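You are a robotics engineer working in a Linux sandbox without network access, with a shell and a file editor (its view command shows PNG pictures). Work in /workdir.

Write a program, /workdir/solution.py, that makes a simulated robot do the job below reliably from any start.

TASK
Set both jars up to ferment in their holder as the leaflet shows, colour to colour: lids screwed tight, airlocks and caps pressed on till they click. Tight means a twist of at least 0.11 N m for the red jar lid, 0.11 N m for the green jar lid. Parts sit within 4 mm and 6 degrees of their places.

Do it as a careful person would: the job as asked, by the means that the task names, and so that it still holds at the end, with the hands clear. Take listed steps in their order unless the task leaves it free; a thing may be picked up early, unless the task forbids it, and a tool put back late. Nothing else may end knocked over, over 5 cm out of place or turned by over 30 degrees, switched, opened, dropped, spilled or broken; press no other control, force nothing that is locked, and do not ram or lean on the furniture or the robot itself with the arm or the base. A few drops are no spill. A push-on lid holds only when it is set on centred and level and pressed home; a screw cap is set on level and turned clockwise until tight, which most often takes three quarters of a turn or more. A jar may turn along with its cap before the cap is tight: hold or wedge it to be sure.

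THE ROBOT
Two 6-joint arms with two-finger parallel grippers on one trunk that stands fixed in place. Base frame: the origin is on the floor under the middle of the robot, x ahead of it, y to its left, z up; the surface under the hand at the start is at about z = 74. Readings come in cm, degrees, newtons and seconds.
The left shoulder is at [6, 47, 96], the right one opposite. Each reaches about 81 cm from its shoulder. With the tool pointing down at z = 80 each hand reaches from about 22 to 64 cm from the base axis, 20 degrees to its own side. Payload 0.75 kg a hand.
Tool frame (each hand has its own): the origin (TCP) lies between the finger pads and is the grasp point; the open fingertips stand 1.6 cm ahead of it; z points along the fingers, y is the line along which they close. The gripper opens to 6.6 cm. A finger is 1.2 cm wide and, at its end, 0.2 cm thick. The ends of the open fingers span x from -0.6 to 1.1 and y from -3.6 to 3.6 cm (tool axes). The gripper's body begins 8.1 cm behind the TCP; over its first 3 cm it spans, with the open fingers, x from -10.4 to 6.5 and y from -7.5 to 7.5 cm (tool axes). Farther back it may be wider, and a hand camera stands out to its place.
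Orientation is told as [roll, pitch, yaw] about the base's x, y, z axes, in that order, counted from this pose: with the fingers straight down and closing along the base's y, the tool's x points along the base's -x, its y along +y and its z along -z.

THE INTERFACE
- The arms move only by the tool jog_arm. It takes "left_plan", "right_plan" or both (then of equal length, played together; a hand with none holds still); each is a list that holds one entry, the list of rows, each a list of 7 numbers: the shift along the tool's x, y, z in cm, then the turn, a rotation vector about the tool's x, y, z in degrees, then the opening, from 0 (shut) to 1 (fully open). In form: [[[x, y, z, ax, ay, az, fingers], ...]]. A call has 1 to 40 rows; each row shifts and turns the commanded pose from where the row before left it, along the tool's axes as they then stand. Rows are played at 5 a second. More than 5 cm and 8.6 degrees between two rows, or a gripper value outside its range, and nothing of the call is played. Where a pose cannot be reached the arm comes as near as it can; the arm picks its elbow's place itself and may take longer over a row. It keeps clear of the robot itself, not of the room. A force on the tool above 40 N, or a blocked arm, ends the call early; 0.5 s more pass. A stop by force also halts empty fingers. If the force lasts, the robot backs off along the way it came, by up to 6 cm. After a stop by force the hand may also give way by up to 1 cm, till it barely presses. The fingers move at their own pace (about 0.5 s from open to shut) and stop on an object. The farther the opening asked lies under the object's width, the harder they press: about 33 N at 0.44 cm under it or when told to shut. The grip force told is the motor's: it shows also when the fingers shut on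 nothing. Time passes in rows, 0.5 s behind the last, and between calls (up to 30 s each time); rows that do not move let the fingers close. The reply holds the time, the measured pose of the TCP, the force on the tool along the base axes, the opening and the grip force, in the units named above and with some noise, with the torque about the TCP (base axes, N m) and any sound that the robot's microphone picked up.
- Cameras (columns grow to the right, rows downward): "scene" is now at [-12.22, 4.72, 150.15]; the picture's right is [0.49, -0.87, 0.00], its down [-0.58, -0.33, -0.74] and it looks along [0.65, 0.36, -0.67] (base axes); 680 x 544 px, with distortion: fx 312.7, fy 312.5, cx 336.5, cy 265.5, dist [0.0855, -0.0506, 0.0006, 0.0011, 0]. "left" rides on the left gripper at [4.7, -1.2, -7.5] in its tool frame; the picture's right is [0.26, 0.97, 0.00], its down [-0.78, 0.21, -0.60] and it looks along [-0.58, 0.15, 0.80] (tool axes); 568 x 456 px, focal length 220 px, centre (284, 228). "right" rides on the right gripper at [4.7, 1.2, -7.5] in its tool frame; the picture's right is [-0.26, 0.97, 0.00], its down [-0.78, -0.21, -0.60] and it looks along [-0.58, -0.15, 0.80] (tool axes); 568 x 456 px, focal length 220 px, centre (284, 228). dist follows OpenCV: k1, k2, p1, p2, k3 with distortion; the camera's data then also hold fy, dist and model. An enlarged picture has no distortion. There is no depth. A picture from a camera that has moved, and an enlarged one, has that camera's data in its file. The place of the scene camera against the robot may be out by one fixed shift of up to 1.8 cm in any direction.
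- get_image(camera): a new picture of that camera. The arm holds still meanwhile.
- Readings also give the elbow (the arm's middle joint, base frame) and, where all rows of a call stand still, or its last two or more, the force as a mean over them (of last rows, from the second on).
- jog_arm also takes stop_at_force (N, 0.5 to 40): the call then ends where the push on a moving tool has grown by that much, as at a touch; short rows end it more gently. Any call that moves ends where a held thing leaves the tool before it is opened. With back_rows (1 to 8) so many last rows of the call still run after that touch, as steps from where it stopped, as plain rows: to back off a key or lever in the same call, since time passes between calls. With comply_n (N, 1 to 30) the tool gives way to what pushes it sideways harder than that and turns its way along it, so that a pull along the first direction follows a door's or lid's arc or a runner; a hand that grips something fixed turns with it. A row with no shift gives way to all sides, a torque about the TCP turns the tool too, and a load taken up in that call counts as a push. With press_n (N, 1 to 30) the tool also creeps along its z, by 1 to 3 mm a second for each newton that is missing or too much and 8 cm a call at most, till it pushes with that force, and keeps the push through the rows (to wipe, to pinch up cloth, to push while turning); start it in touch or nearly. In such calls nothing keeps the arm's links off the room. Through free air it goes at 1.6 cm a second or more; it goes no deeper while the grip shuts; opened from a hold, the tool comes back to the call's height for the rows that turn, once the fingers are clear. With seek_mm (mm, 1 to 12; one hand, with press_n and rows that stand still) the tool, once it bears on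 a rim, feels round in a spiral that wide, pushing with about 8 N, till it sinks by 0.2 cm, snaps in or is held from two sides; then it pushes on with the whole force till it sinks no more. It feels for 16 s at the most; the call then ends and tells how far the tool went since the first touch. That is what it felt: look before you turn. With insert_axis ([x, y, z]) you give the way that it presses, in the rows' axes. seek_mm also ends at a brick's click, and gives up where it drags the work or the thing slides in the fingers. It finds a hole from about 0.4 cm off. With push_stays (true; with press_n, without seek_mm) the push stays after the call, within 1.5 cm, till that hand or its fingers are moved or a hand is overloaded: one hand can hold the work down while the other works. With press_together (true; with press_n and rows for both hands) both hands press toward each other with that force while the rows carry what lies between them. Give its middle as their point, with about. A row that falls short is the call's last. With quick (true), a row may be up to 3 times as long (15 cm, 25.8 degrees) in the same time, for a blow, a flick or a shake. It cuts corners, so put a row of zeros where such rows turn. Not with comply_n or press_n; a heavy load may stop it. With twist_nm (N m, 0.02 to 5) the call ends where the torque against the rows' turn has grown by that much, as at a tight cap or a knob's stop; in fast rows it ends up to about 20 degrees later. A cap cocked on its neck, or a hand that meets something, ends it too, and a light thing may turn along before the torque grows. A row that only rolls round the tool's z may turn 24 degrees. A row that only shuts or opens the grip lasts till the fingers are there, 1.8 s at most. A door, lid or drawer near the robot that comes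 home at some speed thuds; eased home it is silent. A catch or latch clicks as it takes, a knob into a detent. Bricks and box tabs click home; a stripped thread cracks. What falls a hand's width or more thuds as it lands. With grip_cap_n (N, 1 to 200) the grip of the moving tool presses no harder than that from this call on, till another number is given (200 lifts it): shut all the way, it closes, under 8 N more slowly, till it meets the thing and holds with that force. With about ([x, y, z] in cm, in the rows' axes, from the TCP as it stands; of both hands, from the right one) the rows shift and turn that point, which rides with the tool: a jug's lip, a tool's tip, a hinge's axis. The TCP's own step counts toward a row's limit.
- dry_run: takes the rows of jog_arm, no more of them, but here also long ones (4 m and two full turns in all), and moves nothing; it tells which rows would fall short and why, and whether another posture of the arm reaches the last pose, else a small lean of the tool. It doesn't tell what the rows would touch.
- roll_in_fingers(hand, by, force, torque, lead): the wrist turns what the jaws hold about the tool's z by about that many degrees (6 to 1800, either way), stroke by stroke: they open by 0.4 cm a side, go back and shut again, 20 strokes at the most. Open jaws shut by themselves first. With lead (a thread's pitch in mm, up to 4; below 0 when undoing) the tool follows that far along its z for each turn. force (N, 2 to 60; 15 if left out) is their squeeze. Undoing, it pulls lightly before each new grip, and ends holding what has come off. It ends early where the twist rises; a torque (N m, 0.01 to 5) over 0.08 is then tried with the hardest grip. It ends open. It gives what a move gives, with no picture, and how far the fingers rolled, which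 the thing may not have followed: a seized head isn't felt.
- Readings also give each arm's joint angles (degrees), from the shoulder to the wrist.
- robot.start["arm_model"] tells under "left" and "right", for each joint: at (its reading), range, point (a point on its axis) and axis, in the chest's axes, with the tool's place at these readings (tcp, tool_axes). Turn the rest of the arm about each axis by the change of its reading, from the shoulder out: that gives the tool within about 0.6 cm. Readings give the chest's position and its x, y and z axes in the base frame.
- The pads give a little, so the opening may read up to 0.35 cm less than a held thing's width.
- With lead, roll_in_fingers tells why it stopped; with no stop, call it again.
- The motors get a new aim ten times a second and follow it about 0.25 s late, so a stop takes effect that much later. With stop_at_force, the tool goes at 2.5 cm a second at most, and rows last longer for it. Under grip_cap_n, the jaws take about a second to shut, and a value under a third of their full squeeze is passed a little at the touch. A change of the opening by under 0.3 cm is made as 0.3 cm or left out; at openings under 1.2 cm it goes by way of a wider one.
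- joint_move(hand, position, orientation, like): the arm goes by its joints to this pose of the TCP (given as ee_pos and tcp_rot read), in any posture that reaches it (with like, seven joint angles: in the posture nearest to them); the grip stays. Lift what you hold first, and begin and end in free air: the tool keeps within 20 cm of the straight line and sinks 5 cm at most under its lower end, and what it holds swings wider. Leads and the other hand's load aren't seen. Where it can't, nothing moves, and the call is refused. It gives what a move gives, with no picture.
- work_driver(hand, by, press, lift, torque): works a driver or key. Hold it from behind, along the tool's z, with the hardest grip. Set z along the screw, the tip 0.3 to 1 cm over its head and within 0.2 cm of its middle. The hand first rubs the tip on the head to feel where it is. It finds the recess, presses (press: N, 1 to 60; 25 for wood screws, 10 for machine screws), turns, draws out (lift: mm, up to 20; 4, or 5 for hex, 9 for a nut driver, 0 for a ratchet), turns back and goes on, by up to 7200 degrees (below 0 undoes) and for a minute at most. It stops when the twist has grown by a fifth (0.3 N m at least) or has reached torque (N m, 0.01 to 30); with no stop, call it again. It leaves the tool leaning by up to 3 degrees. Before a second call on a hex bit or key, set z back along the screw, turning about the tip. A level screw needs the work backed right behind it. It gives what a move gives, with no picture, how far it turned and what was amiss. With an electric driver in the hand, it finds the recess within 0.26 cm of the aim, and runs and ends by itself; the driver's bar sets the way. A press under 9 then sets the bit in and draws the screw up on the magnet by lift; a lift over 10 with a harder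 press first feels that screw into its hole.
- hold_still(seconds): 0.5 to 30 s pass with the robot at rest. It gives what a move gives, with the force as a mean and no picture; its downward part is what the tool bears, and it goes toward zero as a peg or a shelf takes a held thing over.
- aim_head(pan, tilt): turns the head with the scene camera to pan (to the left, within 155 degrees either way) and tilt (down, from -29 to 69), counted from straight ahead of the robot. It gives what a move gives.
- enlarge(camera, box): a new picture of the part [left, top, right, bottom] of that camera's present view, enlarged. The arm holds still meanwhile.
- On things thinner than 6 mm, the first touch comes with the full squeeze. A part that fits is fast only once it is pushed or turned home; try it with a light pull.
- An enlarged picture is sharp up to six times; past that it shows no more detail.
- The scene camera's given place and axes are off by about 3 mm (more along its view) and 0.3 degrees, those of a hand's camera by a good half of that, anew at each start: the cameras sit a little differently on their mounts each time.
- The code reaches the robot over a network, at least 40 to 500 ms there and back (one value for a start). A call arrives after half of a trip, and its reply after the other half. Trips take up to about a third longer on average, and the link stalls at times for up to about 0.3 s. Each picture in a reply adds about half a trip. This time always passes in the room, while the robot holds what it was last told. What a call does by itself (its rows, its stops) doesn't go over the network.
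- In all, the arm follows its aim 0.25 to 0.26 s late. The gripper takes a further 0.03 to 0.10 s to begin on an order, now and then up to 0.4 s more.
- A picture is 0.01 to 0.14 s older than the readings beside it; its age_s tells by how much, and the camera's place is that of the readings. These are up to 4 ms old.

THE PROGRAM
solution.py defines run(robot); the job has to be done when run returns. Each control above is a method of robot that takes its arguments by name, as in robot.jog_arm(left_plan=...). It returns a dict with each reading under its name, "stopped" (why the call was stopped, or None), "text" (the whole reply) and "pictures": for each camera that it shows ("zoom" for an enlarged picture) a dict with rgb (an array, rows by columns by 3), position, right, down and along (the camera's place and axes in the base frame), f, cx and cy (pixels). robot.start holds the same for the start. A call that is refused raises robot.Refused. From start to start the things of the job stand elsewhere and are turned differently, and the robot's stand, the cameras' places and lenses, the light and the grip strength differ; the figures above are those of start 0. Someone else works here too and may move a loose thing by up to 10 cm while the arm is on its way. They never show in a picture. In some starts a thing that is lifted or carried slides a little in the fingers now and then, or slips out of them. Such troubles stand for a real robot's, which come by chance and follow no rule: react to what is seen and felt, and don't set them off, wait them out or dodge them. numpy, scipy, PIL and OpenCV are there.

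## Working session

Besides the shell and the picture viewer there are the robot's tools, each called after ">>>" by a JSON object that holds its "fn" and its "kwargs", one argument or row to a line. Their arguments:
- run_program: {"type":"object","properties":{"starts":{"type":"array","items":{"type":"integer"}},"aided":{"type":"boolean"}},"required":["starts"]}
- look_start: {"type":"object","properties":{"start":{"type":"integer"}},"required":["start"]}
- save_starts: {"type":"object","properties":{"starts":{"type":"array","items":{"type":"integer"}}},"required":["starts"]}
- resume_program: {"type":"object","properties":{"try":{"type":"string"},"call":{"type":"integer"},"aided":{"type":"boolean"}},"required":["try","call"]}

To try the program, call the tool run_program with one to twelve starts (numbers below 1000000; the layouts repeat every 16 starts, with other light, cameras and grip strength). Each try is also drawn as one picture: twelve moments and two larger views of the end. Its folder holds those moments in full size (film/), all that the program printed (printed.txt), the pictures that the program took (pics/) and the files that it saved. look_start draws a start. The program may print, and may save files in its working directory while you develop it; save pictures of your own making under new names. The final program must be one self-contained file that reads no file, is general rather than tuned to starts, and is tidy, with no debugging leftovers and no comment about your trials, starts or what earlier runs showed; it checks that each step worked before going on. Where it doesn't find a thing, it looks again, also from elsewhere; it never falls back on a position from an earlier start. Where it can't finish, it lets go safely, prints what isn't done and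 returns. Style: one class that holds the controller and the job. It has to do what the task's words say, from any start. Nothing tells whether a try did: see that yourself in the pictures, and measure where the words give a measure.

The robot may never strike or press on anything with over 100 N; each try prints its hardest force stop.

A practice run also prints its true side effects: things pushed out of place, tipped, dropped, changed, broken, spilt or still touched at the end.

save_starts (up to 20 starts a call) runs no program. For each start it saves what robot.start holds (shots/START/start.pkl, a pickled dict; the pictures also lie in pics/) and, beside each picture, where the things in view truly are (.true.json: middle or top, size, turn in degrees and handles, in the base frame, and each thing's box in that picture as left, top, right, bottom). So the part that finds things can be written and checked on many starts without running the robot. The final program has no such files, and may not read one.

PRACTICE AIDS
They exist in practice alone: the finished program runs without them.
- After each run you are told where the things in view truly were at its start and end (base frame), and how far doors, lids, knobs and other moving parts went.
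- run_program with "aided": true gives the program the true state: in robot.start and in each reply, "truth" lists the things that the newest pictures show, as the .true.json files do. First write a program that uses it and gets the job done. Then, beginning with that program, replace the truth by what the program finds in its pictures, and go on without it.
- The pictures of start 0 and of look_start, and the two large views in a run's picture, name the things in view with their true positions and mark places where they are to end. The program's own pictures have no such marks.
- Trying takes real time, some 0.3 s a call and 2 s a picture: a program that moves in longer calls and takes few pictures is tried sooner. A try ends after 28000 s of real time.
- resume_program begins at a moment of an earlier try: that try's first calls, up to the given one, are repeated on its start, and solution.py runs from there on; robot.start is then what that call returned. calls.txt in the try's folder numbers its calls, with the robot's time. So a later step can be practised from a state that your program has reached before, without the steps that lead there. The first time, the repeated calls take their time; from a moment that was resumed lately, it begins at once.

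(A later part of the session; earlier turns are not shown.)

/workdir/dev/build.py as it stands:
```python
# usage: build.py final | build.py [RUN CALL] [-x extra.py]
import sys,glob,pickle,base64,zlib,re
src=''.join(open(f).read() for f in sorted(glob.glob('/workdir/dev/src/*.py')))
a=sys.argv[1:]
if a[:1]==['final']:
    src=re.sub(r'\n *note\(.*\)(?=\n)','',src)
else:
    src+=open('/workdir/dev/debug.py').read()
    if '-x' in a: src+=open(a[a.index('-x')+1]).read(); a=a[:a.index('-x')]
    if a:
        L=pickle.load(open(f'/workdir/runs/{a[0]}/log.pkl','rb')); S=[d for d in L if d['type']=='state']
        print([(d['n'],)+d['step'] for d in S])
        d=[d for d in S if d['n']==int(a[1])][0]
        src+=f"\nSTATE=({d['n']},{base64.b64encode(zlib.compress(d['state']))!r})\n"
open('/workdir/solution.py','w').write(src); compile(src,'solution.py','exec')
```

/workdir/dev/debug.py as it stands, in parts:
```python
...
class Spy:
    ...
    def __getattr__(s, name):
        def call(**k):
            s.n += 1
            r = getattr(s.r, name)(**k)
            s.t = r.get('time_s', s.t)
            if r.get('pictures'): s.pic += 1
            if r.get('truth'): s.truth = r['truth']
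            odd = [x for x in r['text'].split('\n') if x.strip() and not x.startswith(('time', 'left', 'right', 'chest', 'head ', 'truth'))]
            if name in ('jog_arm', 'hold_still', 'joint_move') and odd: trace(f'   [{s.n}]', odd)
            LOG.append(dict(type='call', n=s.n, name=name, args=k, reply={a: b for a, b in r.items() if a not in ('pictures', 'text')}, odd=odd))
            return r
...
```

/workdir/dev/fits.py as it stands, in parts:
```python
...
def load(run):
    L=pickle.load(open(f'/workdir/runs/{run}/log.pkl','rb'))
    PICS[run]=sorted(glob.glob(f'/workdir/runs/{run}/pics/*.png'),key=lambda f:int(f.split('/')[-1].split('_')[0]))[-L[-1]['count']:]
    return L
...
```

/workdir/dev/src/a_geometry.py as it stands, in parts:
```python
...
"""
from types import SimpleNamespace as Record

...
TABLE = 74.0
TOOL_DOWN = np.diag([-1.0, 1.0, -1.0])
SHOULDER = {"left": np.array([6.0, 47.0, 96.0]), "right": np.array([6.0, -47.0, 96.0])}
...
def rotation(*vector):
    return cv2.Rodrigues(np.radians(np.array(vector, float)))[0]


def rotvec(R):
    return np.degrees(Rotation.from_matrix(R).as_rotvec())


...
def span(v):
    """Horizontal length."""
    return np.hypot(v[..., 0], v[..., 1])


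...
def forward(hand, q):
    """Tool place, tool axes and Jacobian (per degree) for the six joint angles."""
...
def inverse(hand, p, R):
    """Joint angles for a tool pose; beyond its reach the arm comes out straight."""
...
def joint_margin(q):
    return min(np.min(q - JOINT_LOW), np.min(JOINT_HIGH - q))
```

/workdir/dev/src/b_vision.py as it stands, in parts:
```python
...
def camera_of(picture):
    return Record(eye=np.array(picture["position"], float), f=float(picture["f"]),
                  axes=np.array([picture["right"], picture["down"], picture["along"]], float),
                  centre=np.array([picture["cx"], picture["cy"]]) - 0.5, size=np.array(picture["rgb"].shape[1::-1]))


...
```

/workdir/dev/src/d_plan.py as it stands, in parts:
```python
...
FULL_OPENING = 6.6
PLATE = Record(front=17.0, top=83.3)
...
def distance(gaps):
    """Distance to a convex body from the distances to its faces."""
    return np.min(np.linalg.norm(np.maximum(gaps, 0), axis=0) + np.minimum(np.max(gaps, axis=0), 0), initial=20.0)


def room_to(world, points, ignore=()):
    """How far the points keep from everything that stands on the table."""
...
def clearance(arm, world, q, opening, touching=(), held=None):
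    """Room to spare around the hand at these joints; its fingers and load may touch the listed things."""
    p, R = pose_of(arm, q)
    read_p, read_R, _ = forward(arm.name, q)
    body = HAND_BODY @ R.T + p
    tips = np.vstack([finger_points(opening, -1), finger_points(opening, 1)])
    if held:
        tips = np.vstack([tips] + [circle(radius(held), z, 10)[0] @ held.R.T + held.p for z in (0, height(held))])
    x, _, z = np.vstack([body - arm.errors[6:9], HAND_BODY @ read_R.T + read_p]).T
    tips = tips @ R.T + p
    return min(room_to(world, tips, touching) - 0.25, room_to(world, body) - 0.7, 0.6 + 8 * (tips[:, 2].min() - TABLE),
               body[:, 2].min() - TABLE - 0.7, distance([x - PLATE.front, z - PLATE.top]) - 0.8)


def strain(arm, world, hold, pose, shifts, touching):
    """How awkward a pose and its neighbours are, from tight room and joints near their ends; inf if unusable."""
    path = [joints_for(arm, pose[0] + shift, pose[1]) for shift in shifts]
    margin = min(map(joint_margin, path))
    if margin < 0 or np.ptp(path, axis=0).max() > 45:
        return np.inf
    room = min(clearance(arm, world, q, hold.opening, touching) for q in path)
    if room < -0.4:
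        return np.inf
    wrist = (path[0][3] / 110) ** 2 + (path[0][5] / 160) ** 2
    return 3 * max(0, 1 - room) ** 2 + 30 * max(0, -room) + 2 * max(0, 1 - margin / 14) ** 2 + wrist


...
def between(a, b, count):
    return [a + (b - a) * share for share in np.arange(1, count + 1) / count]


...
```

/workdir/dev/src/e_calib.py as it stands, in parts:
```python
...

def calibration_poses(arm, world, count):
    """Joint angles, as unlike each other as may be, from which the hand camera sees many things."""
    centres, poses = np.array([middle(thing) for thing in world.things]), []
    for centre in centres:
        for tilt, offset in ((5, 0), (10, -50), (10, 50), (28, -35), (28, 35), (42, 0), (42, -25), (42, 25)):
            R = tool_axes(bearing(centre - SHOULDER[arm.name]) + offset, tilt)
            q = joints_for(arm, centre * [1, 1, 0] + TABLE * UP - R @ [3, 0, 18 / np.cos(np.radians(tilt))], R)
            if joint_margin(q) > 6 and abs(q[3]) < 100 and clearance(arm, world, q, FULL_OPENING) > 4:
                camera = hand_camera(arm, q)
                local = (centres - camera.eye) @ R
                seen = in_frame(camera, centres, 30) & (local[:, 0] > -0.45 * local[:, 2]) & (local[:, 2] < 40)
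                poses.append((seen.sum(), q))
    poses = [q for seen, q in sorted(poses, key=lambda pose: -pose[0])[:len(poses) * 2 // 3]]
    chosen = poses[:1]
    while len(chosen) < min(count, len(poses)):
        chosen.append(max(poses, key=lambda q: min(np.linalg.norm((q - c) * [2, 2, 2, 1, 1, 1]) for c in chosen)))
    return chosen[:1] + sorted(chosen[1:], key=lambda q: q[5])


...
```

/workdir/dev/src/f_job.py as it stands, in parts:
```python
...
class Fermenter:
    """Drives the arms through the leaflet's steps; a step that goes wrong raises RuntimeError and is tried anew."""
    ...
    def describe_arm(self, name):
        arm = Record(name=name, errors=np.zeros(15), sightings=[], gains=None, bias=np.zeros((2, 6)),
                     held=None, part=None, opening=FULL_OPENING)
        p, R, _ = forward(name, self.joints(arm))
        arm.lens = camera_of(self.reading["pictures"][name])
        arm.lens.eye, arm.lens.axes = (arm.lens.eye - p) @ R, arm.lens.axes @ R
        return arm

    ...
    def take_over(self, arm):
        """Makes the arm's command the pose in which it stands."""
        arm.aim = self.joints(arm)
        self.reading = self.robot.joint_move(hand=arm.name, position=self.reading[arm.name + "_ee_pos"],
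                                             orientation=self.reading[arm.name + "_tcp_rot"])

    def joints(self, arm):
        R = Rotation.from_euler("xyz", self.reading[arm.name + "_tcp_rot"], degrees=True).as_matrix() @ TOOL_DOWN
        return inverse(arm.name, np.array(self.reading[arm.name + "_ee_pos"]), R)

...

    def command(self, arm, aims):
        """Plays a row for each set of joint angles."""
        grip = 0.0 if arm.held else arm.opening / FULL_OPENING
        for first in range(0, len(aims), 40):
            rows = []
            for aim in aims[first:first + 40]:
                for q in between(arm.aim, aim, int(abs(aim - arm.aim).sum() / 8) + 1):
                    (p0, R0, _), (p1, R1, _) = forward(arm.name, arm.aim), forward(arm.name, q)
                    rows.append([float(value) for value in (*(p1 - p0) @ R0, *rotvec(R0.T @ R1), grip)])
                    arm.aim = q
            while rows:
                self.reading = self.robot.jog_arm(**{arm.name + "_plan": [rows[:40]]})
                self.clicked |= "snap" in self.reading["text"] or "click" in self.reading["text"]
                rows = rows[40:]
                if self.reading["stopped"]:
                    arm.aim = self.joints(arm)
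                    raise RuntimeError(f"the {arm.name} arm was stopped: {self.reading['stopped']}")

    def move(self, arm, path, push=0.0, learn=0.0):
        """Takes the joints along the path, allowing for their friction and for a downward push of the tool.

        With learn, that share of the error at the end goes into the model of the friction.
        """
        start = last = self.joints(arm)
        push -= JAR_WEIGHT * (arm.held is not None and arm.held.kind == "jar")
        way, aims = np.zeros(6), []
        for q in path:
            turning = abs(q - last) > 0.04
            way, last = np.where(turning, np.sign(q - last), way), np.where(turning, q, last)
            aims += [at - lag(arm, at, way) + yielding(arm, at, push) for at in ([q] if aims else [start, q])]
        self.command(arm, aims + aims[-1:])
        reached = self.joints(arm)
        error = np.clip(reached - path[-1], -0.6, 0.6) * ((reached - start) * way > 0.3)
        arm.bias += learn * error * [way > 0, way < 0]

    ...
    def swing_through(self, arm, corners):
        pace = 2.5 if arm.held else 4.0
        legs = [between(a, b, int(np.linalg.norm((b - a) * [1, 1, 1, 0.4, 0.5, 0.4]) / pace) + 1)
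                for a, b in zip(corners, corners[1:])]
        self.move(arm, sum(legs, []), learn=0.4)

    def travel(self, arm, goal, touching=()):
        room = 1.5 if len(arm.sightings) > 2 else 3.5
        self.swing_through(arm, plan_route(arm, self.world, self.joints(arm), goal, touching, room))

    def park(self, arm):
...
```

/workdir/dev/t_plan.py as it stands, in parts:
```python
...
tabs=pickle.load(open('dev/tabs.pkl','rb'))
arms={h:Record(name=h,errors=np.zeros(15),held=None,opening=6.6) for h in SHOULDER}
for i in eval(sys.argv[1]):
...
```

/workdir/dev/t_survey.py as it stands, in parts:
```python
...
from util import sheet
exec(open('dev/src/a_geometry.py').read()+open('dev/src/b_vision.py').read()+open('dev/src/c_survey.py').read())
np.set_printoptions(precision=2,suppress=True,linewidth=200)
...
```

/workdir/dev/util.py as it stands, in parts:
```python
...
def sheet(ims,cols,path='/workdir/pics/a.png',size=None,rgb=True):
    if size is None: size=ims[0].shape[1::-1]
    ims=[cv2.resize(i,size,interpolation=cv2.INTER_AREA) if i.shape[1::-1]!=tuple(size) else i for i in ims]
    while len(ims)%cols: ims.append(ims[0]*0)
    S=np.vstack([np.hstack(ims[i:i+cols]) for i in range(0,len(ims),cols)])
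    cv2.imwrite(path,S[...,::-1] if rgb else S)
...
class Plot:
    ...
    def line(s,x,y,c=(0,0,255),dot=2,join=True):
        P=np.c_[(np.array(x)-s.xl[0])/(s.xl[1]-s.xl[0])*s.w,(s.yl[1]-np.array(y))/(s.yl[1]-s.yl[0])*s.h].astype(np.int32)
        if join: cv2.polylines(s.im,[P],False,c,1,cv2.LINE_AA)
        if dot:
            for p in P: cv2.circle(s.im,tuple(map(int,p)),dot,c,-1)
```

```bash
cd /workdir && cat > dev/ed.py <<'EOF'
def edit(name,*pairs):
    path=name if '/' in name else f'/workdir/dev/src/{name}.py'; s=open(path).read()
    for a,b in zip(pairs[::2],pairs[1::2]):
        if isinstance(a,tuple):
            i=s.index(a[0]); j=s.index(a[1],i); s=s[:i]+b+s[j:]
        else:
            assert s.count(a)==1,(s.count(a),a); s=s.replace(a,b)
    open(path,'w').write(s)
EOF
cd dev && python - <<'EOF'
from ed import edit
edit('f_job',('    def command(self','    def move(self'),'''    def command(self, arm, aims):
        """Plays rows that take the arm's command through these joint angles."""
        rows, grip = [], 0.0 if arm.held else arm.opening / FULL_OPENING
        for aim in aims:
            step = step_between(arm, arm.aim, aim)
            for q in between(arm.aim, aim, int(max(np.linalg.norm(step[:3]) / 4.5, np.linalg.norm(step[3:]) / 8)) + 1):
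                rows.append([*step_between(arm, arm.aim, q).tolist(), grip])
                arm.aim = q
        for first in range(0, len(rows), 40):
            self.reading = self.robot.jog_arm(**{arm.name + "_plan": [rows[first:first + 40]]})
            self.clicked |= "snap" in self.reading["text"] or "click" in self.reading["text"]
            short = [told for name, told in self.reading.items() if "out of reach" in name]
            if short:
                arm.balks.append(self.joints(arm))
            if short or self.reading["stopped"]:
                reason = self.reading["stopped"] or short[0]
                self.take_over(arm)
                raise RuntimeError(f"the {arm.name} arm was stopped: {reason}")

''',
'''        self.reading = self.robot.joint_move(hand=arm.name, position=self.reading[arm.name + "_ee_pos"],
                                             orientation=self.reading[arm.name + "_tcp_rot"])
''','''        with suppress(self.robot.Refused):
            self.reading = self.robot.joint_move(hand=arm.name, position=self.reading[arm.name + "_ee_pos"],
                                                 orientation=self.reading[arm.name + "_tcp_rot"])
''',
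('        pace = 2.5','    def travel'),'''        """Moves from corner to corner by the joints, easing in and out."""
        path = []
        for a, b in zip(corners, corners[1:]):
            count = int(np.linalg.norm((b - a) * [1, 1, 1, 0.4, 0.5, 0.4]) / (2.5 if arm.held else 3.5)) + 2
            path += [a + (b - a) * np.sin(angle) ** 2 for angle in between(0, np.pi / 2, count) if abs(b - a).max() > 0.1]
        self.move(arm, path + corners[-1:], learn=0.3)

''',
"held=None, part=None,","balks=[], held=None, part=None,")
edit('a_geometry','from types import','from contextlib import suppress\nfrom types import')
edit('e_calib','def calibration_poses','''def step_between(arm, a, b):
    """The shift and turn, in the tool's axes, from the joints a to b."""
    (p0, R0, _), (p1, R1, _) = forward(arm.name, a), forward(arm.name, b)
    return np.r_[(p1 - p0) @ R0, rotvec(R0.T @ R1)]


def calibration_poses''',
"if joint_margin(q) > 6 and abs(q[3]) < 100 and","if joint_margin(q) > 6 and q[2] < 135 and abs(q[3]) < 100 and")
edit('d_plan',('    return min(room_to(world, tips, touching)','def strain'),'''    return min(room_to(world, tips, touching) - 0.25, room_to(world, body) - 0.7, 0.6 + 8 * (tips[:, 2].min() - TABLE),
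               body[:, 2].min() - TABLE - 0.7, distance([x - PLATE.front, z - PLATE.top]) - 0.8,
               span(body - SHOULDER[arm.name]).min() - 10, *[np.linalg.norm(q - balk) / 4 - 1.5 for balk in arm.balks])


''')
edit('/workdir/dev/debug.py',"if x.strip() and not x.startswith(('time', 'left', 'right', 'chest', 'head ', 'truth'))]","if x.strip() and ('out of reach' in x or not x.startswith(('time', 'left', 'right', 'chest', 'head ', 'truth')))]")
EOF
cd ..; sed -i 's/held=None,opening=6.6/held=None,opening=6.6,balks=[]/' dev/t_plan.py; python dev/build.py
```

```text
(no output)
```

>>> {"fn": "run_program", "kwargs": {
  "starts": [0],
  "aided": true
}}

```text
start 0: the program ran to its end; ended at 142 s after 56 calls; force stops 0; side effects: ferment jar1 is still touched; picture: runs/023_start0/film.png
truly, at the start (base frame, cm): jar holder middle [44.5, 27.3, 75.5], turned -4.0 degrees; beet jar middle [51.8, 39.1, 79.7], turned -13.0 degrees; glass weight middle [32.9, 43.2, 75.4], turned 143.0 degrees; airlock float middle [38.7, 13.2, 75.6], turned 77.0 degrees; bean jar middle [56.4, 54.3, 79.7], turned 40.0 degrees; glass weight middle [40.5, 46.8, 75.4], turned 112.0 degrees; airlock float middle [49.3, 4.3, 75.6], turned -167.0 degrees; red jar lid middle [51.3, 11.2, 75.4], turned -27.0 degrees; red airlock middle [42.4, -5.7, 75.6], turned -78.0 degrees; red airlock cap middle [28.0, 31.7, 74.6], turned 139.0 degrees; green jar lid middle [46.5, 55.3, 75.4], turned 165.0 degrees; green airlock middle [26.2, 18.7, 75.6], turned 67.0 degrees; green airlock cap middle [30.4, 5.5, 74.6], turned 119.0 degrees; drying block middle [40.1, 2.3, 75.0], turned -71.0 degrees; square slider middle [41.0, 66.5, 75.5], turned -96.0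 degrees; hub nut middle [31.5, 68.0, 74.8], turned 0.0 degrees
truly, at the end (base frame, cm): jar holder middle [44.5, 27.3, 75.5], turned -4.0 degrees; beet jar middle [51.8, 39.1, 79.7], turned -13.0 degrees; glass weight middle [32.9, 43.2, 75.4], turned 143.0 degrees; airlock float middle [38.7, 13.2, 75.6], turned 77.0 degrees; bean jar middle [50.5, 26.6, 85.4], turned -27.0 degrees; glass weight middle [40.5, 46.8, 75.4], turned 112.0 degrees; airlock float middle [49.3, 4.3, 75.6], turned -167.0 degrees; red jar lid middle [51.3, 11.2, 75.4], turned -27.0 degrees; red airlock middle [42.4, -5.7, 75.6], turned -78.0 degrees; red airlock cap middle [28.0, 31.7, 74.6], turned 139.0 degrees; green jar lid middle [46.5, 55.3, 75.4], turned 165.0 degrees; green airlock middle [26.2, 18.7, 75.6], turned 67.0 degrees; green airlock cap middle [30.4, 5.5, 74.6], turned 119.0 degrees; leaflet middle [71.0, 26.3, 87.3], turned -98.0 degrees; drying block middle [40.1, 2.3, 75.0], turned -71.0 degrees; square slider middle [41.0, 66.5, 75.5], turned -96.0 degrees
Traceback (most recent call last):
  File "solution.py", line 1431, in run
    job.run()
    ~~~~~~~^^
  File "solution.py", line 1345, in run
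    self.install(kind, colour)
    ~~~~~~~~~~~~^^^^^^^^^^^^^^
  File "solution.py", line 1411, in outer
    return inner(self, *a, **k)
  File "solution.py", line 1333, in install
    self.seat(colour, plan.seating)
    ~~~~~~~~~^^^^^^^^^^^^^^^^^^^^^^
  File "solution.py", line 1287, in seat
    self.line_up(colour, seating)
    ~~~~~~~~~~~~^^^^^^^^^^^^^^^^^
  File "solution.py", line 1411, in outer
    return inner(self, *a, **k)
  File "solution.py", line 1234, in line_up
    raise RuntimeError(f"the {name_of(arm.held)} does not line up")
RuntimeError: the green jar does not line up
```

```bash
cd /workdir; cat runs/023_start0/trace.txt
```

```text
[2] t2 cpu0 survey
[12] t16 cpu5 calibrate left
   [14] fit holderx7 q0.79 shift [ 0.68 -0.24 -0.03] turn [-0.6 -0.3 -0.9]
   [16] fit holderx5 q0.74 shift [ 0.54 -0.4   0.33] turn [-0.2  0.4 -0.5]
   [18] fit lidx6 q0.86 shift [ 0.13  0.25 -0.02] turn [ 0.1  0.1 -0. ]
   [20] fit lidx4 q0.88 shift [ 0.05  0.12 -0.12] turn [-0.2  0.1 -0.1]
   [22] fit lidx5 q0.87 shift [-0.1   0.07  0.01] turn [-0.2 -0.2 -0.1]
   [24] fit holderx11 q0.87 shift [ 0.13  0.09 -0.01] turn [-0.1  0.1 -0. ]
   [26] fit jarx3 q0.90 shift [ 0.1   0.   -0.04] turn [-0.   0.3 -0.2]
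   [28] fit holderx6 q0.90 shift [ 0.02 -0.    0.06] turn [-0.   0.2  0.1]
   errors [ 0.35  0.08  0.34 -0.04  0.28  0.39 -1.05 -0.    0.3  -0.13  0.06  0.15 -0.04 -0.07 -0.  ] gains [1.04 1.14 1.24] bias [ 0.    0.05  0.08 -0.06 -0.09 -0.07 -0.01 -0.09  0.07 -0.07  0.04  0.09]
[28] t85 cpu8 install jar green
   [28] tilt 25 cost 0.4
[28] t85 cpu9 pick jar 
   [31] fit jarx1 q0.77 shift [ 0.05  0.02 -0.05] turn [-0.  0.  0.]
   [33] grasp error [0.04 0.12 0.08] force [-5.3, -0.9, 1.5]
   [34] width 5.83
[36] t113 cpu10 line_up green 
   [37] fit jarx1 q0.68 shift [-0.02 -0.02 -0.04] turn [ 0.1  0.3 -0. ]
   [37] fit holderx1 q0.70 shift [-0.02  0.01 -0.03] turn [-0.  0. -0.]
   [37] miss [0.05 0.15 0.  ] lean 0.2 gap 2.67
   [39] fit jarx1 q0.72 shift [-0.01 -0.01  0.  ] turn [-0. -0.  0.]
   [39] fit holderx1 q0.69 shift [ 0.02 -0.01  0.01] turn [-0.  0. -0.]
   [39] miss [0.1  0.22 0.  ] lean 0.3 gap 2.66
   [41] fit jarx1 q0.71 shift [ 0.01  0.   -0.  ] turn [ 0.  0. -0.]
   [41] fit holderx1 q0.69 shift [-0.05  0.01 -0.  ] turn [-0.  0. -0.]
   [41] miss [0.03 0.23 0.  ] lean 0.2 gap 2.65
   [43] fit jarx1 q0.71 shift [0. 0. 0.] turn [-0.  0. -0.]
   [43] fit holderx1 q0.70 shift [ 0.04 -0.01 -0.02] turn [-0.  0.  0.]
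   [43] miss [0.08 0.08 0.  ] lean 0.2 gap 2.60
   [45] fit jarx1 q0.68 shift [-0.   -0.01  0.  ] turn [ 0. -0.  0.]
   [45] fit holderx1 q0.69 shift [-0.    0.01  0.04] turn [-0.  0. -0.]
   [45] miss [0.05 0.28 0.  ] lean 0.4 gap 2.69
   [47] fit jarx1 q0.71 shift [ 0.  0. -0.] turn [ 0.  0. -0.]
   [47] fit holderx1 q0.70 shift [-0.    0.01 -0.03] turn [-0.  0. -0.]
   [47] miss [0.07 0.14 0.  ] lean 0.4 gap 2.69
   [49] fit jarx1 q0.68 shift [-0. -0.  0.] turn [-0. -0. -0.]
   [49] fit holderx1 q0.69 shift [-0.02 -0.03  0.  ] turn [-0.  0.  0.]
   [49] miss [-0.02  0.21  0.  ] lean 0.6 gap 2.77
   [51] fit jarx1 q0.65 shift [-0.01  0.04  0.  ] turn [ 0.2 -0.   0. ]
   [51] fit holderx1 q0.69 shift [ 0.    0.01 -0.  ] turn [-0.  0.  0.]
   [51] miss [0.06 0.16 0.  ] lean 0.7 gap 2.76
   [53] fit jarx1 q0.64 shift [ 0. -0. -0.] turn [-0.  0. -0.]
   [53] fit holderx1 q0.70 shift [0.   0.01 0.02] turn [-0.  0. -0.]
   [53] miss [-0.05  0.18  0.  ] lean 0.9 gap 2.82
   [55] fit jarx1 q0.65 shift [0. 0. 0.] turn [ 0. -0.  0.]
   [55] fit holderx1 q0.70 shift [-0.01  0.01 -0.02] turn [-0.  0. -0.]
   [55] miss [0.11 0.15 0.  ] lean 0.9 gap 2.72
```

```bash
cd /workdir/dev && cat > lagview.py <<'EOF'
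from fits import *
def q_of(r,h='left'): return inverse(h,np.array(r[h+'_ee_pos']),Rotation.from_euler('xyz',r[h+'_tcp_rot'],degrees=True).as_matrix()@TOOL_DOWN)
L=load(sys.argv[1]); last=np.zeros(6); p=R=None; lo,hi=int(sys.argv[2]),int(sys.argv[3]); cmd0=np.zeros(6); pic=np.zeros(6)
for d in L:
    if d['type']=='state' and p is None: p,R,_=forward('left',pickle.loads(d['state'])['left'].aim)
    if d['type']=='call' and d['name']=='joint_move' and d['args']['hand']=='left':
        p=np.array(d['args']['position']); R=Rotation.from_euler('xyz',d['args']['orientation'],degrees=True).as_matrix()@TOOL_DOWN
    if d['type']=='call' and 'left_plan' in d['args']:
        for row in d['args']['left_plan'][0]: p=p+R@row[:3]; R=R@rotation(*row[3:6])
        q=q_of(d['reply']); cmd=inverse('left',p,R)
        if lo<=d['n']<=hi: print(d['n'],'q',q.round(0),'dcmd',cmd-cmd0,'dq',q-last,'lag',q-cmd)
        last=q; cmd0=cmd
    if d['type']=='fit' and lo<=d['n']<=hi and abs(d['cam']['q']-pic).max()>0:
        pic=d['cam']['q']
        if abs(pic-last).max()>.07: print('     pic-reading',pic-last)
EOF
python lagview.py 023_start0 30 56; python fits.py 023_start0 'n in(31,37,55)' 3
```

```text
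30 q [  4.  16. 107. -14.  33.  28.] dcmd [ 60.82 -24.32  49.57  -5.88 -44.41 -26.41] dq [ 60.56 -22.58  48.76  -6.19 -43.99 -25.94] lag [-0.17  2.18 -0.06 -0.29  0.25  0.26]
     pic-reading [ 0.06 -0.13  0.02  0.1   0.18 -0.07]
32 q [  5.  25. 103. -16.  28.  30.] dcmd [ 1.13 10.77 -4.56 -1.32 -5.24  1.2 ] dq [ 1.05  8.94 -3.82 -1.71 -5.1   1.48] lag [-0.25  0.35  0.68 -0.68  0.4   0.54]
33 q [  6.  28. 102. -16.  26.  30.] dcmd [ 0.49  3.77 -1.98 -0.41 -1.88  0.01] dq [ 0.62  3.66 -1.85 -0.4  -2.12  0.12] lag [-0.12  0.24  0.8  -0.67  0.16  0.66]
34 q [  6.  28. 101. -16.  26.  29.] dcmd [0. 0. 0. 0. 0. 0.] dq [ 0.11  0.08 -0.18  0.86  0.02 -0.89] lag [-0.01  0.32  0.62  0.19  0.18 -0.23]
35 q [  6.  25. 100. -13.  30.  26.] dcmd [ 0.01 -5.88 -1.48  2.08  4.34 -2.82] dq [ 0.12 -3.22 -1.17  2.38  3.95 -3.18] lag [ 0.1   2.98  0.92  0.49 -0.21 -0.6 ]
36 q [-21.  18. 106.  21.  30. -41.] dcmd [-26.34  -4.34   6.8   35.24  -0.91 -67.99] dq [-26.39  -6.77   6.06  34.25  -0.32 -67.21] lag [ 0.05  0.55  0.18 -0.5   0.38  0.18]
     pic-reading [-0.09 -0.18  0.13 -0.17  0.04  0.28]
38 q [-21.  18. 106.  21.  30. -41.] dcmd [-0.15 -2.19  0.08 -0.34  0.02  0.31] dq [-0.    0.01  0.04  0.18  0.03  0.18] lag [0.19 2.75 0.15 0.02 0.39 0.06]
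     pic-reading [-0.11 -0.21  0.14 -0.14 -0.07  0.24]
40 q [-21.  18. 107.  21.  29. -41.] dcmd [-0.02 -0.01  0.06 -0.06 -0.35  0.15] dq [-0.07 -0.1   0.29  0.08 -0.58  0.05] lag [ 0.14  2.66  0.38  0.17  0.16 -0.04]
     pic-reading [-0.13 -0.25  0.19 -0.33 -0.03  0.48]
42 q [-21.  18. 107.  20.  29. -40.] dcmd [-0.09 -0.14  0.34 -0.13  0.    0.29] dq [-0.1  -0.08  0.09 -0.94 -0.01  0.72] lag [ 0.14  2.72  0.14 -0.64  0.15  0.39]
     pic-reading [-0.08 -0.19  0.19 -0.04 -0.08  0.15]
44 q [-21.  18. 107.  21.  29. -41.] dcmd [-0.04 -0.02  0.1  -0.11 -0.67  0.39] dq [ 0.05 -0.02  0.04  1.03 -0.24 -0.57] lag [ 0.23  2.71  0.08  0.5   0.58 -0.58]
     pic-reading [-0.14 -0.3   0.27 -0.31 -0.16  0.49]
46 q [-21.  18. 107.  21.  29. -41.] dcmd [-0.01 -0.13  0.12  0.01  0.27 -0.23] dq [-0.14 -0.13  0.15 -0.83 -0.12  0.31] lag [ 0.11  2.71  0.11 -0.34  0.19 -0.04]
     pic-reading [-0.06 -0.22  0.2  -0.13 -0.06  0.24]
48 q [-21.  18. 107.  21.  28. -40.] dcmd [-0.06 -0.05  0.08 -0.15 -0.53  0.05] dq [-0.03 -0.1   0.1   0.05 -0.36  0.17] lag [ 0.13  2.67  0.12 -0.14  0.36  0.08]
     pic-reading [-0.11 -0.22  0.21 -0.04 -0.08  0.17]
50 q [-21.  18. 107.  21.  28. -40.] dcmd [-0.08 -0.1   0.1  -0.12  0.25  0.11] dq [-0.13 -0.05  0.11 -0.08 -0.09  0.17] lag [ 0.09  2.72  0.13 -0.09  0.03  0.15]
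     pic-reading [-0.11 -0.24  0.22 -0.29 -0.06  0.37]
52 q [-21.  18. 107.  20.  28. -40.] dcmd [-0.13 -0.07  0.12 -0.15 -0.68  0.37] dq [-0.03 -0.09  0.04 -0.28 -0.31  0.47] lag [ 0.18  2.7   0.05 -0.23  0.4   0.25]
     pic-reading [-0.07 -0.25  0.27  0.02 -0.14  0.11]
54 q [-21.  18. 108.  20.  28. -40.] dcmd [ 0.01 -0.1   0.09 -0.03  0.27  0.21] dq [-0.05 -0.04  0.35  0.12 -0.2  -0.2 ] lag [ 0.13  2.75  0.31 -0.08 -0.07 -0.16]
     pic-reading [-0.14 -0.29  0.26 -0.29 -0.07  0.46]
56 q [-21.  18. 108.  20.  27. -40.] dcmd [-0.11 -0.07  0.34 -0.14 -0.89  0.14] dq [-0.03 -0.1   0.22 -0.17 -0.47  0.17] lag [ 0.21  2.73  0.2  -0.1   0.35 -0.14]
```

View /workdir/pics/a.png

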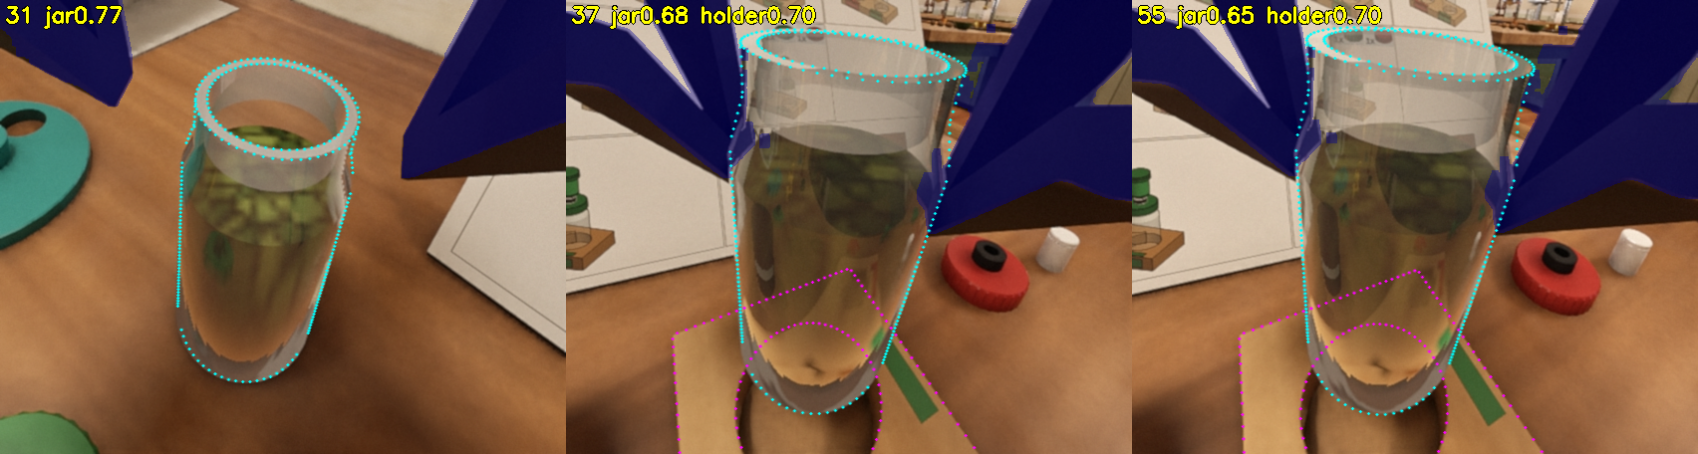

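```bash
cd /workdir/dev && python - <<'EOF'
from fits import *
import json
def q_of(r,h='left'): return inverse(h,np.array(r[h+'_ee_pos']),Rotation.from_euler('xyz',r[h+'_tcp_rot'],degrees=True).as_matrix()@TOOL_DOWN)
L=load('023_start0')
for d in L:
    if d['type']=='call' and 'left_ee_pos' in d['reply'] and 30<=d['n']<=48:
        r=d['reply']; print(d['n'],r['time_s'],q_of(r),np.array(r['left_joint angles'])[[0,1,3,4,5,6]],r['left_ee_pos'],r['left_tcp_rot'])
    if d['type']=='fit' and d['things'][0].kind=='jar' and 30<=d['n']<=48: print('     pic',d['cam']['q'],forward('left',d['cam']['q'])[0],[t['centre'] for t in d['truth'] if t['name']=='bean jar'])
st=pickle.loads([d for d in L if d['type']=='state'][0]['state']); print(st['left'].lens)
for i in range(6):
    s=pickle.load(open(f'../shots/{i}/start.pkl','rb')); p,R,_=forward('left',q_of(s)); c=camera_of(s['pictures']['left']); print((c.eye-p)@R,(c.axes@R).round(4).ravel().tolist())
EOF
```

```text
30 94.5 [  3.89  15.78 107.31 -14.36  33.18  28.42] [ -4.   15.9 107.2 -14.2  33.2  28.2] [53.01, 52.92, 88.84] [0.1, -25.7, 21.9]
     pic [  3.96  15.65 107.33 -14.26  33.36  28.35] [52.94 52.96 88.9 ] [[56.4, 54.3, 79.7]]
32 97.9 [  4.94  24.71 103.49 -16.07  28.08  29.91] [ -5.   24.8 103.4 -16.   28.1  29.8] [55.43, 53.89, 84.17] [0.1, -25.7, 22.2]
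33 100.5 [  5.56  28.37 101.63 -16.47  25.97  30.03] [ -5.6  28.5 101.5 -16.3  26.   29.8] [56.41, 54.4, 82.27] [-0.1, -25.9, 22.3]
34 102.4 [  5.67  28.45 101.45 -15.61  25.98  29.14] [ -5.7  28.6 101.3 -15.5  26.1  29. ] [56.48, 54.38, 82.27] [-0.4, -25.8, 22.3]
35 104.5 [  5.79  25.23 100.28 -13.23  29.93  25.96] [ -5.8  25.4 100.2 -13.3  30.   25.9] [56.61, 54.43, 85.18] [-0.4, -26.0, 21.8]
36 113.3 [-20.6   18.46 106.34  21.02  29.61 -41.25] [ 20.6  18.6 106.1  20.9  29.8 -41.2] [50.47, 26.5, 87.94] [2.1, -28.9, -46.4]
     pic [-20.69  18.27 106.47  20.85  29.65 -40.98] [50.38 26.47 88.01] [[50.6, 26.6, 85.4]]
38 116.1 [-20.6   18.47 106.39  21.2   29.64 -41.07] [ 20.6  18.6 106.3  21.2  29.7 -41.1] [50.43, 26.48, 87.91] [1.8, -28.9, -46.0]
     pic [-20.71  18.26 106.52  21.06  29.56 -40.83] [50.37 26.44 88.01] [[50.5, 26.6, 85.4]]
40 119.0 [-20.67  18.36 106.68  21.29  29.05 -41.02] [ 20.7  18.5 106.5  21.1  29.2 -40.8] [50.44, 26.47, 87.91] [2.0, -29.2, -45.9]
     pic [-20.8   18.11 106.86  20.96  29.02 -40.54] [50.34 26.45 88.  ] [[50.6, 26.6, 85.4]]
42 121.9 [-20.76  18.28 106.77  20.35  29.04 -40.3 ] [ 20.7  18.4 106.7  20.4  29.1 -40.5] [50.39, 26.56, 87.88] [2.4, -28.9, -46.1]
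     pic [-20.84  18.09 106.96  20.3   28.96 -40.15] [50.31 26.54 87.94] [[50.5, 26.7, 85.3]]
44 124.7 [-20.71  18.26 106.81  21.37  28.8  -40.88] [ 20.8  18.3 106.7  21.2  28.8 -40.7] [50.44, 26.44, 87.96] [2.0, -29.4, -45.7]
     pic [-20.86  17.96 107.08  21.06  28.64 -40.38] [50.33 26.42 88.06] [[50.5, 26.5, 85.4]]
46 127.7 [-20.85  18.12 106.96  20.55  28.68 -40.57] [ 20.8  18.2 106.8  20.5  28.8 -40.6] [50.38, 26.49, 87.96] [2.6, -29.2, -46.3]
     pic [-20.92  17.9  107.17  20.42  28.62 -40.33] [50.29 26.49 88.03] [[50.5, 26.6, 85.4]]
48 130.7 [-20.88  18.02 107.06  20.6   28.32 -40.4 ] [ 20.9  18.2 106.9  20.7  28.4 -40.5] [50.44, 26.47, 88.04] [2.7, -29.5, -46.1]
namespace(eye=array([ 4.85, -1.21, -7.38]), f=220.2, axes=array([[ 0.26,  0.97,  0.  ],
       [-0.78,  0.21, -0.6 ],
       [-0.58,  0.15,  0.8 ]]), centre=array([283.5, 227.5]), size=array([568, 456]))
[ 4.85 -1.21 -7.38] [0.2565, 0.9666, 0.0022, -0.7753, 0.2071, -0.5968, -0.5772, 0.1514, 0.8024]
[ 4.79 -1.15 -7.35] [0.2556, 0.9669, -0.0003, -0.7758, 0.2049, -0.5968, -0.577, 0.1527, 0.8024]
[ 4.81 -1.17 -7.36] [0.2558, 0.9668, -0.0003, -0.7756, 0.2049, -0.5972, -0.5772, 0.153, 0.8021]
[ 4.77 -1.24 -7.4 ] [0.2577, 0.9661, 0.0004, -0.7751, 0.207, -0.597, -0.5768, 0.1536, 0.8022]
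[ 4.77 -1.22 -7.42] [0.2548, 0.967, 0.0014, -0.7751, 0.205, -0.5977, -0.5782, 0.1512, 0.8016]
[ 4.79 -1.22 -7.38] [0.2556, 0.9668, -0.0002, -0.7755, 0.2048, -0.5972, -0.5773, 0.1528, 0.8021]
```

```bash
cd /workdir && cat > dev/x1.py <<'EOF'

def _run(self):
    arm=self.left
    for a in self.arms.values(): self.take_over(a); self.park(a)
    def raw(rows,**k):
        self.reading=self.robot.jog_arm(left_plan=[[[*map(float,r),1.0] for r in rows]],**k); return self.joints(arm)
    for q in ([-21,10,106,21,30,-41],[-21,25,70,10,70,-20]):
        q=np.array(q,float); self.swing_through(arm,[self.joints(arm),q]); self.move(arm,[self.joints(arm)]); aim=arm.aim
        print('POSE',q)
        Z=np.zeros(6); e=np.eye(6)
        for name,rows,k in [('zero',[Z],{}),('1e-4',[1e-4*e[0],-1e-4*e[0]],{}),('.003',[.003*e[0],-.003*e[0]],{}),('.03',[.03*e[0],-.03*e[0]],{}),('.03+zeros',[.03*e[0],-.03*e[0],Z,Z,Z],{}),('roll.03',[.03*e[5],-.03*e[5]],{}),('saf',[.03*e[0],-.03*e[0]],dict(stop_at_force=30))]:
            Q=np.array([raw(rows,**k) for _ in range(10)]); P=np.array([np.r_[forward('left',x)[0]*10,rotvec(forward('left',x)[1]@forward('left',aim)[1].T)] for x in Q])
            print(name,'lag',(Q-aim).mean(0),'sd',Q.std(0),'cart',P.std(0))
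        p,R,_=forward('left',aim); Q=[]
        for i in range(8):
            self.reading=self.robot.joint_move(hand='left',position=p.tolist(),orientation=Rotation.from_matrix(R@TOOL_DOWN).as_euler('xyz',degrees=True).tolist()); Q.append(self.joints(arm))
        Q=np.array(Q); print('jm lag',(Q-aim).mean(0),'sd',Q.std(0))
Fermenter.run=_run
EOF
python dev/build.py -x dev/x1.py
```

```text
(no output)
```

>>> {"fn": "run_program", "kwargs": {
  "starts": [0],
  "aided": true
}}

```text
start 0: the program ran to its end; ended at 249 s after 164 calls; force stops 0; side effects: none; picture: runs/024_start0/film.png
truly, at the start (base frame, cm): jar holder middle [44.5, 27.3, 75.5], turned -4.0 degrees; beet jar middle [51.8, 39.1, 79.7], turned -13.0 degrees; glass weight middle [32.9, 43.2, 75.4], turned 143.0 degrees; airlock float middle [38.7, 13.2, 75.6], turned 77.0 degrees; bean jar middle [56.4, 54.3, 79.7], turned 40.0 degrees; glass weight middle [40.5, 46.8, 75.4], turned 112.0 degrees; airlock float middle [49.3, 4.3, 75.6], turned -167.0 degrees; red jar lid middle [51.3, 11.2, 75.4], turned -27.0 degrees; red airlock middle [42.4, -5.7, 75.6], turned -78.0 degrees; red airlock cap middle [28.0, 31.7, 74.6], turned 139.0 degrees; green jar lid middle [46.5, 55.3, 75.4], turned 165.0 degrees; green airlock middle [26.2, 18.7, 75.6], turned 67.0 degrees; green airlock cap middle [30.4, 5.5, 74.6], turned 119.0 degrees; drying block middle [40.1, 2.3, 75.0], turned -71.0 degrees; square slider middle [41.0, 66.5, 75.5], turned -96.0 degrees; hub nut middle [31.5, 68.0, 74.8], turned 0.0 degrees
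truly, at the end (base frame, cm): jar holder middle [44.5, 27.3, 75.5], turned -4.0 degrees; beet jar middle [51.8, 39.1, 79.7], turned -13.0 degrees; glass weight middle [32.9, 43.2, 75.4], turned 143.0 degrees; airlock float middle [38.7, 13.2, 75.6], turned 77.0 degrees; bean jar middle [56.4, 54.3, 79.7], turned 40.0 degrees; glass weight middle [40.5, 46.8, 75.4], turned 112.0 degrees; airlock float middle [49.3, 4.3, 75.6], turned -167.0 degrees; red jar lid middle [51.3, 11.2, 75.4], turned -27.0 degrees; red airlock middle [42.4, -5.7, 75.6], turned -78.0 degrees; red airlock cap middle [28.0, 31.7, 74.6], turned 139.0 degrees; green jar lid middle [46.5, 55.3, 75.4], turned 165.0 degrees; green airlock middle [26.2, 18.7, 75.6], turned 67.0 degrees; green airlock cap middle [30.4, 5.5, 74.6], turned 119.0 degrees; leaflet middle [71.0, 26.3, 87.3], turned -98.0 degrees; drying block middle [40.1, 2.3, 75.0], turned -71.0 degrees
POSE [-21.  10. 106.  21.  30. -41.]
zero lag [-0.04  1.09  0.31 -0.33  0.17  0.14] sd [0.02 0.02 0.01 0.04 0.02 0.06] cart [0.12 0.08 0.12 0.   0.   0.03]
1e-4 lag [-0.07  1.01  0.32 -0.39  0.23  0.23] sd [0.   0.03 0.01 0.02 0.03 0.02] cart [0.1  0.04 0.19 0.   0.   0.  ]
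.003 lag [-0.05  0.92  0.34 -0.32  0.31  0.12] sd [0.02 0.02 0.03 0.11 0.04 0.14] cart [0.05 0.   0.13 0.03 0.03 0.05]
.03 lag [-0.03  0.9   0.33 -0.29  0.25  0.06] sd [0.02 0.   0.02 0.09 0.02 0.09] cart [0.11 0.03 0.1  0.02 0.03 0.03]
.03+zeros lag [-0.04  0.89  0.29 -0.31  0.23  0.1 ] sd [0.02 0.01 0.06 0.07 0.04 0.09] cart [0.23 0.08 0.37 0.04 0.03 0.03]
roll.03 lag [-0.05  0.9   0.21 -0.3   0.26  0.11] sd [0.01 0.01 0.01 0.01 0.   0.01] cart [0.05 0.05 0.   0.   0.   0.  ]
saf lag [-0.06  0.9   0.21 -0.31  0.26  0.14] sd [0.01 0.   0.   0.01 0.   0.01] cart [0.   0.05 0.   0.   0.   0.  ]
jm lag [-0.07  0.91  0.22 -0.31  0.24  0.14] sd [0. 0. 0. 0. 0. 0.]
POSE [-21.  25.  70.  10.  70. -20.]
zero lag [-0.02  1.42  0.3  -0.08  0.11  0.06] sd [0.   0.02 0.05 0.01 0.04 0.01] cart [0.05 0.05 0.21 0.02 0.02 0.  ]
1e-4 lag [0.   1.33 0.34 0.02 0.1  0.  ] sd [0.01 0.02 0.02 0.05 0.04 0.03] cart [0.13 0.   0.18 0.04 0.03 0.02]
.003 lag [ 0.02  1.27  0.35  0.08  0.1  -0.03] sd [0.   0.03 0.04 0.02 0.05 0.01] cart [0.   0.05 0.15 0.03 0.04 0.  ]
.03 lag [ 0.01  1.23  0.3   0.09  0.15 -0.01] sd [0.   0.02 0.04 0.   0.04 0.  ] cart [0.07 0.04 0.21 0.   0.   0.  ]
.03+zeros lag [0.01 1.18 0.38 0.08 0.11 0.03] sd [0.   0.02 0.03 0.01 0.04 0.05] cart [0.06 0.08 0.11 0.02 0.02 0.05]
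roll.03 lag [0.03 1.1  0.45 0.1  0.03 0.05] sd [0.   0.02 0.04 0.   0.02 0.  ] cart [0.09 0.   0.07 0.   0.   0.  ]
saf lag [ 0.01  1.08  0.49  0.1  -0.    0.06] sd [0.   0.01 0.01 0.   0.01 0.  ] cart [0.04 0.   0.   0.   0.   0.  ]
jm lag [0.03 1.1  0.42 0.1  0.06 0.05] sd [0.02 0.01 0.04 0.   0.03 0.02]
```

```bash
cd /workdir && cat > dev/x1.py <<'EOF'

def _run(self):
    arm=self.left; OUT=[]
    for a in self.arms.values(): self.take_over(a); self.park(a)
    for q in ([-21,10,106,21,30,-41],[-21,25,70,10,70,-20]):
        q=np.array(q,float); self.swing_through(arm,[self.joints(arm),q]); self.move(arm,[self.joints(arm)]); aim=arm.aim
        for j,step,n,rows in ((3,.2,6,1),(4,.2,6,1),(0,.1,6,1),(2,.25,6,1),(1,.4,8,1),(3,.2,6,5),(0,.1,6,5),(1,.4,8,5)):
            D=[]
            for k in list(range(1,n+1))+list(range(n-1,-1,-1)):
                to=aim+np.eye(6)[j]*step*k
                self.command(arm,between(arm.aim,to,rows)+[to]); D.append(np.r_[step*k,self.joints(arm)-aim])
            OUT.append((q,j,rows,np.array(D)))
    pickle.dump(OUT,open('steps.pkl','wb'))
Fermenter.run=_run
EOF
python dev/build.py -x dev/x1.py
```

```text
(no output)
```

>>> {"fn": "run_program", "kwargs": {
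  "starts": [0],
  "aided": true
}}

```text
start 0: the program ran to its end; ended at 381 s after 216 calls; force stops 0; side effects: none; picture: runs/025_start0/film.png
truly, at the start (base frame, cm): jar holder middle [44.5, 27.3, 75.5], turned -4.0 degrees; beet jar middle [51.8, 39.1, 79.7], turned -13.0 degrees; glass weight middle [32.9, 43.2, 75.4], turned 143.0 degrees; airlock float middle [38.7, 13.2, 75.6], turned 77.0 degrees; bean jar middle [56.4, 54.3, 79.7], turned 40.0 degrees; glass weight middle [40.5, 46.8, 75.4], turned 112.0 degrees; airlock float middle [49.3, 4.3, 75.6], turned -167.0 degrees; red jar lid middle [51.3, 11.2, 75.4], turned -27.0 degrees; red airlock middle [42.4, -5.7, 75.6], turned -78.0 degrees; red airlock cap middle [28.0, 31.7, 74.6], turned 139.0 degrees; green jar lid middle [46.5, 55.3, 75.4], turned 165.0 degrees; green airlock middle [26.2, 18.7, 75.6], turned 67.0 degrees; green airlock cap middle [30.4, 5.5, 74.6], turned 119.0 degrees; drying block middle [40.1, 2.3, 75.0], turned -71.0 degrees; square slider middle [41.0, 66.5, 75.5], turned -96.0 degrees; hub nut middle [31.5, 68.0, 74.8], turned 0.0 degrees
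truly, at the end (base frame, cm): jar holder middle [44.5, 27.3, 75.5], turned -4.0 degrees; beet jar middle [51.8, 39.1, 79.7], turned -13.0 degrees; glass weight middle [32.9, 43.2, 75.4], turned 143.0 degrees; airlock float middle [38.7, 13.2, 75.6], turned 77.0 degrees; bean jar middle [56.4, 54.3, 79.7], turned 40.0 degrees; glass weight middle [40.5, 46.8, 75.4], turned 112.0 degrees; airlock float middle [49.3, 4.3, 75.6], turned -167.0 degrees; red jar lid middle [51.3, 11.2, 75.4], turned -27.0 degrees; red airlock middle [42.4, -5.7, 75.6], turned -78.0 degrees; red airlock cap middle [28.0, 31.7, 74.6], turned 139.0 degrees; green jar lid middle [46.5, 55.3, 75.4], turned 165.0 degrees; green airlock middle [26.2, 18.7, 75.6], turned 67.0 degrees; green airlock cap middle [30.4, 5.5, 74.6], turned 119.0 degrees; leaflet middle [71.0, 26.3, 87.3], turned -98.0 degrees; drying block middle [40.1, 2.3, 75.0], turned -71.0 degrees
```

```bash
cd /workdir/dev && python - <<'EOF'
from util import *
O=pickle.load(open('../runs/025_start0/steps.pkl','rb')); ims=[]
C=[(255,0,0),(0,160,0),(0,0,255),(220,0,220),(0,180,180),(200,150,0)]
for q,j,rows,D in O:
    P=Plot(420,300,(0,len(D)),(-1,2.2 if j!=1 else 4),f'j{j} rows{rows} q5={q[4]}')
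    P.line(range(len(D)),D[:,0],(0,0,0))
    for k in range(6): P.line(range(len(D)),D[:,k+1],C[k],dot=3 if k==j else 1)
    ims.append(P.im)
sheet(ims,4)
EOF
```

```text
(no output)
```

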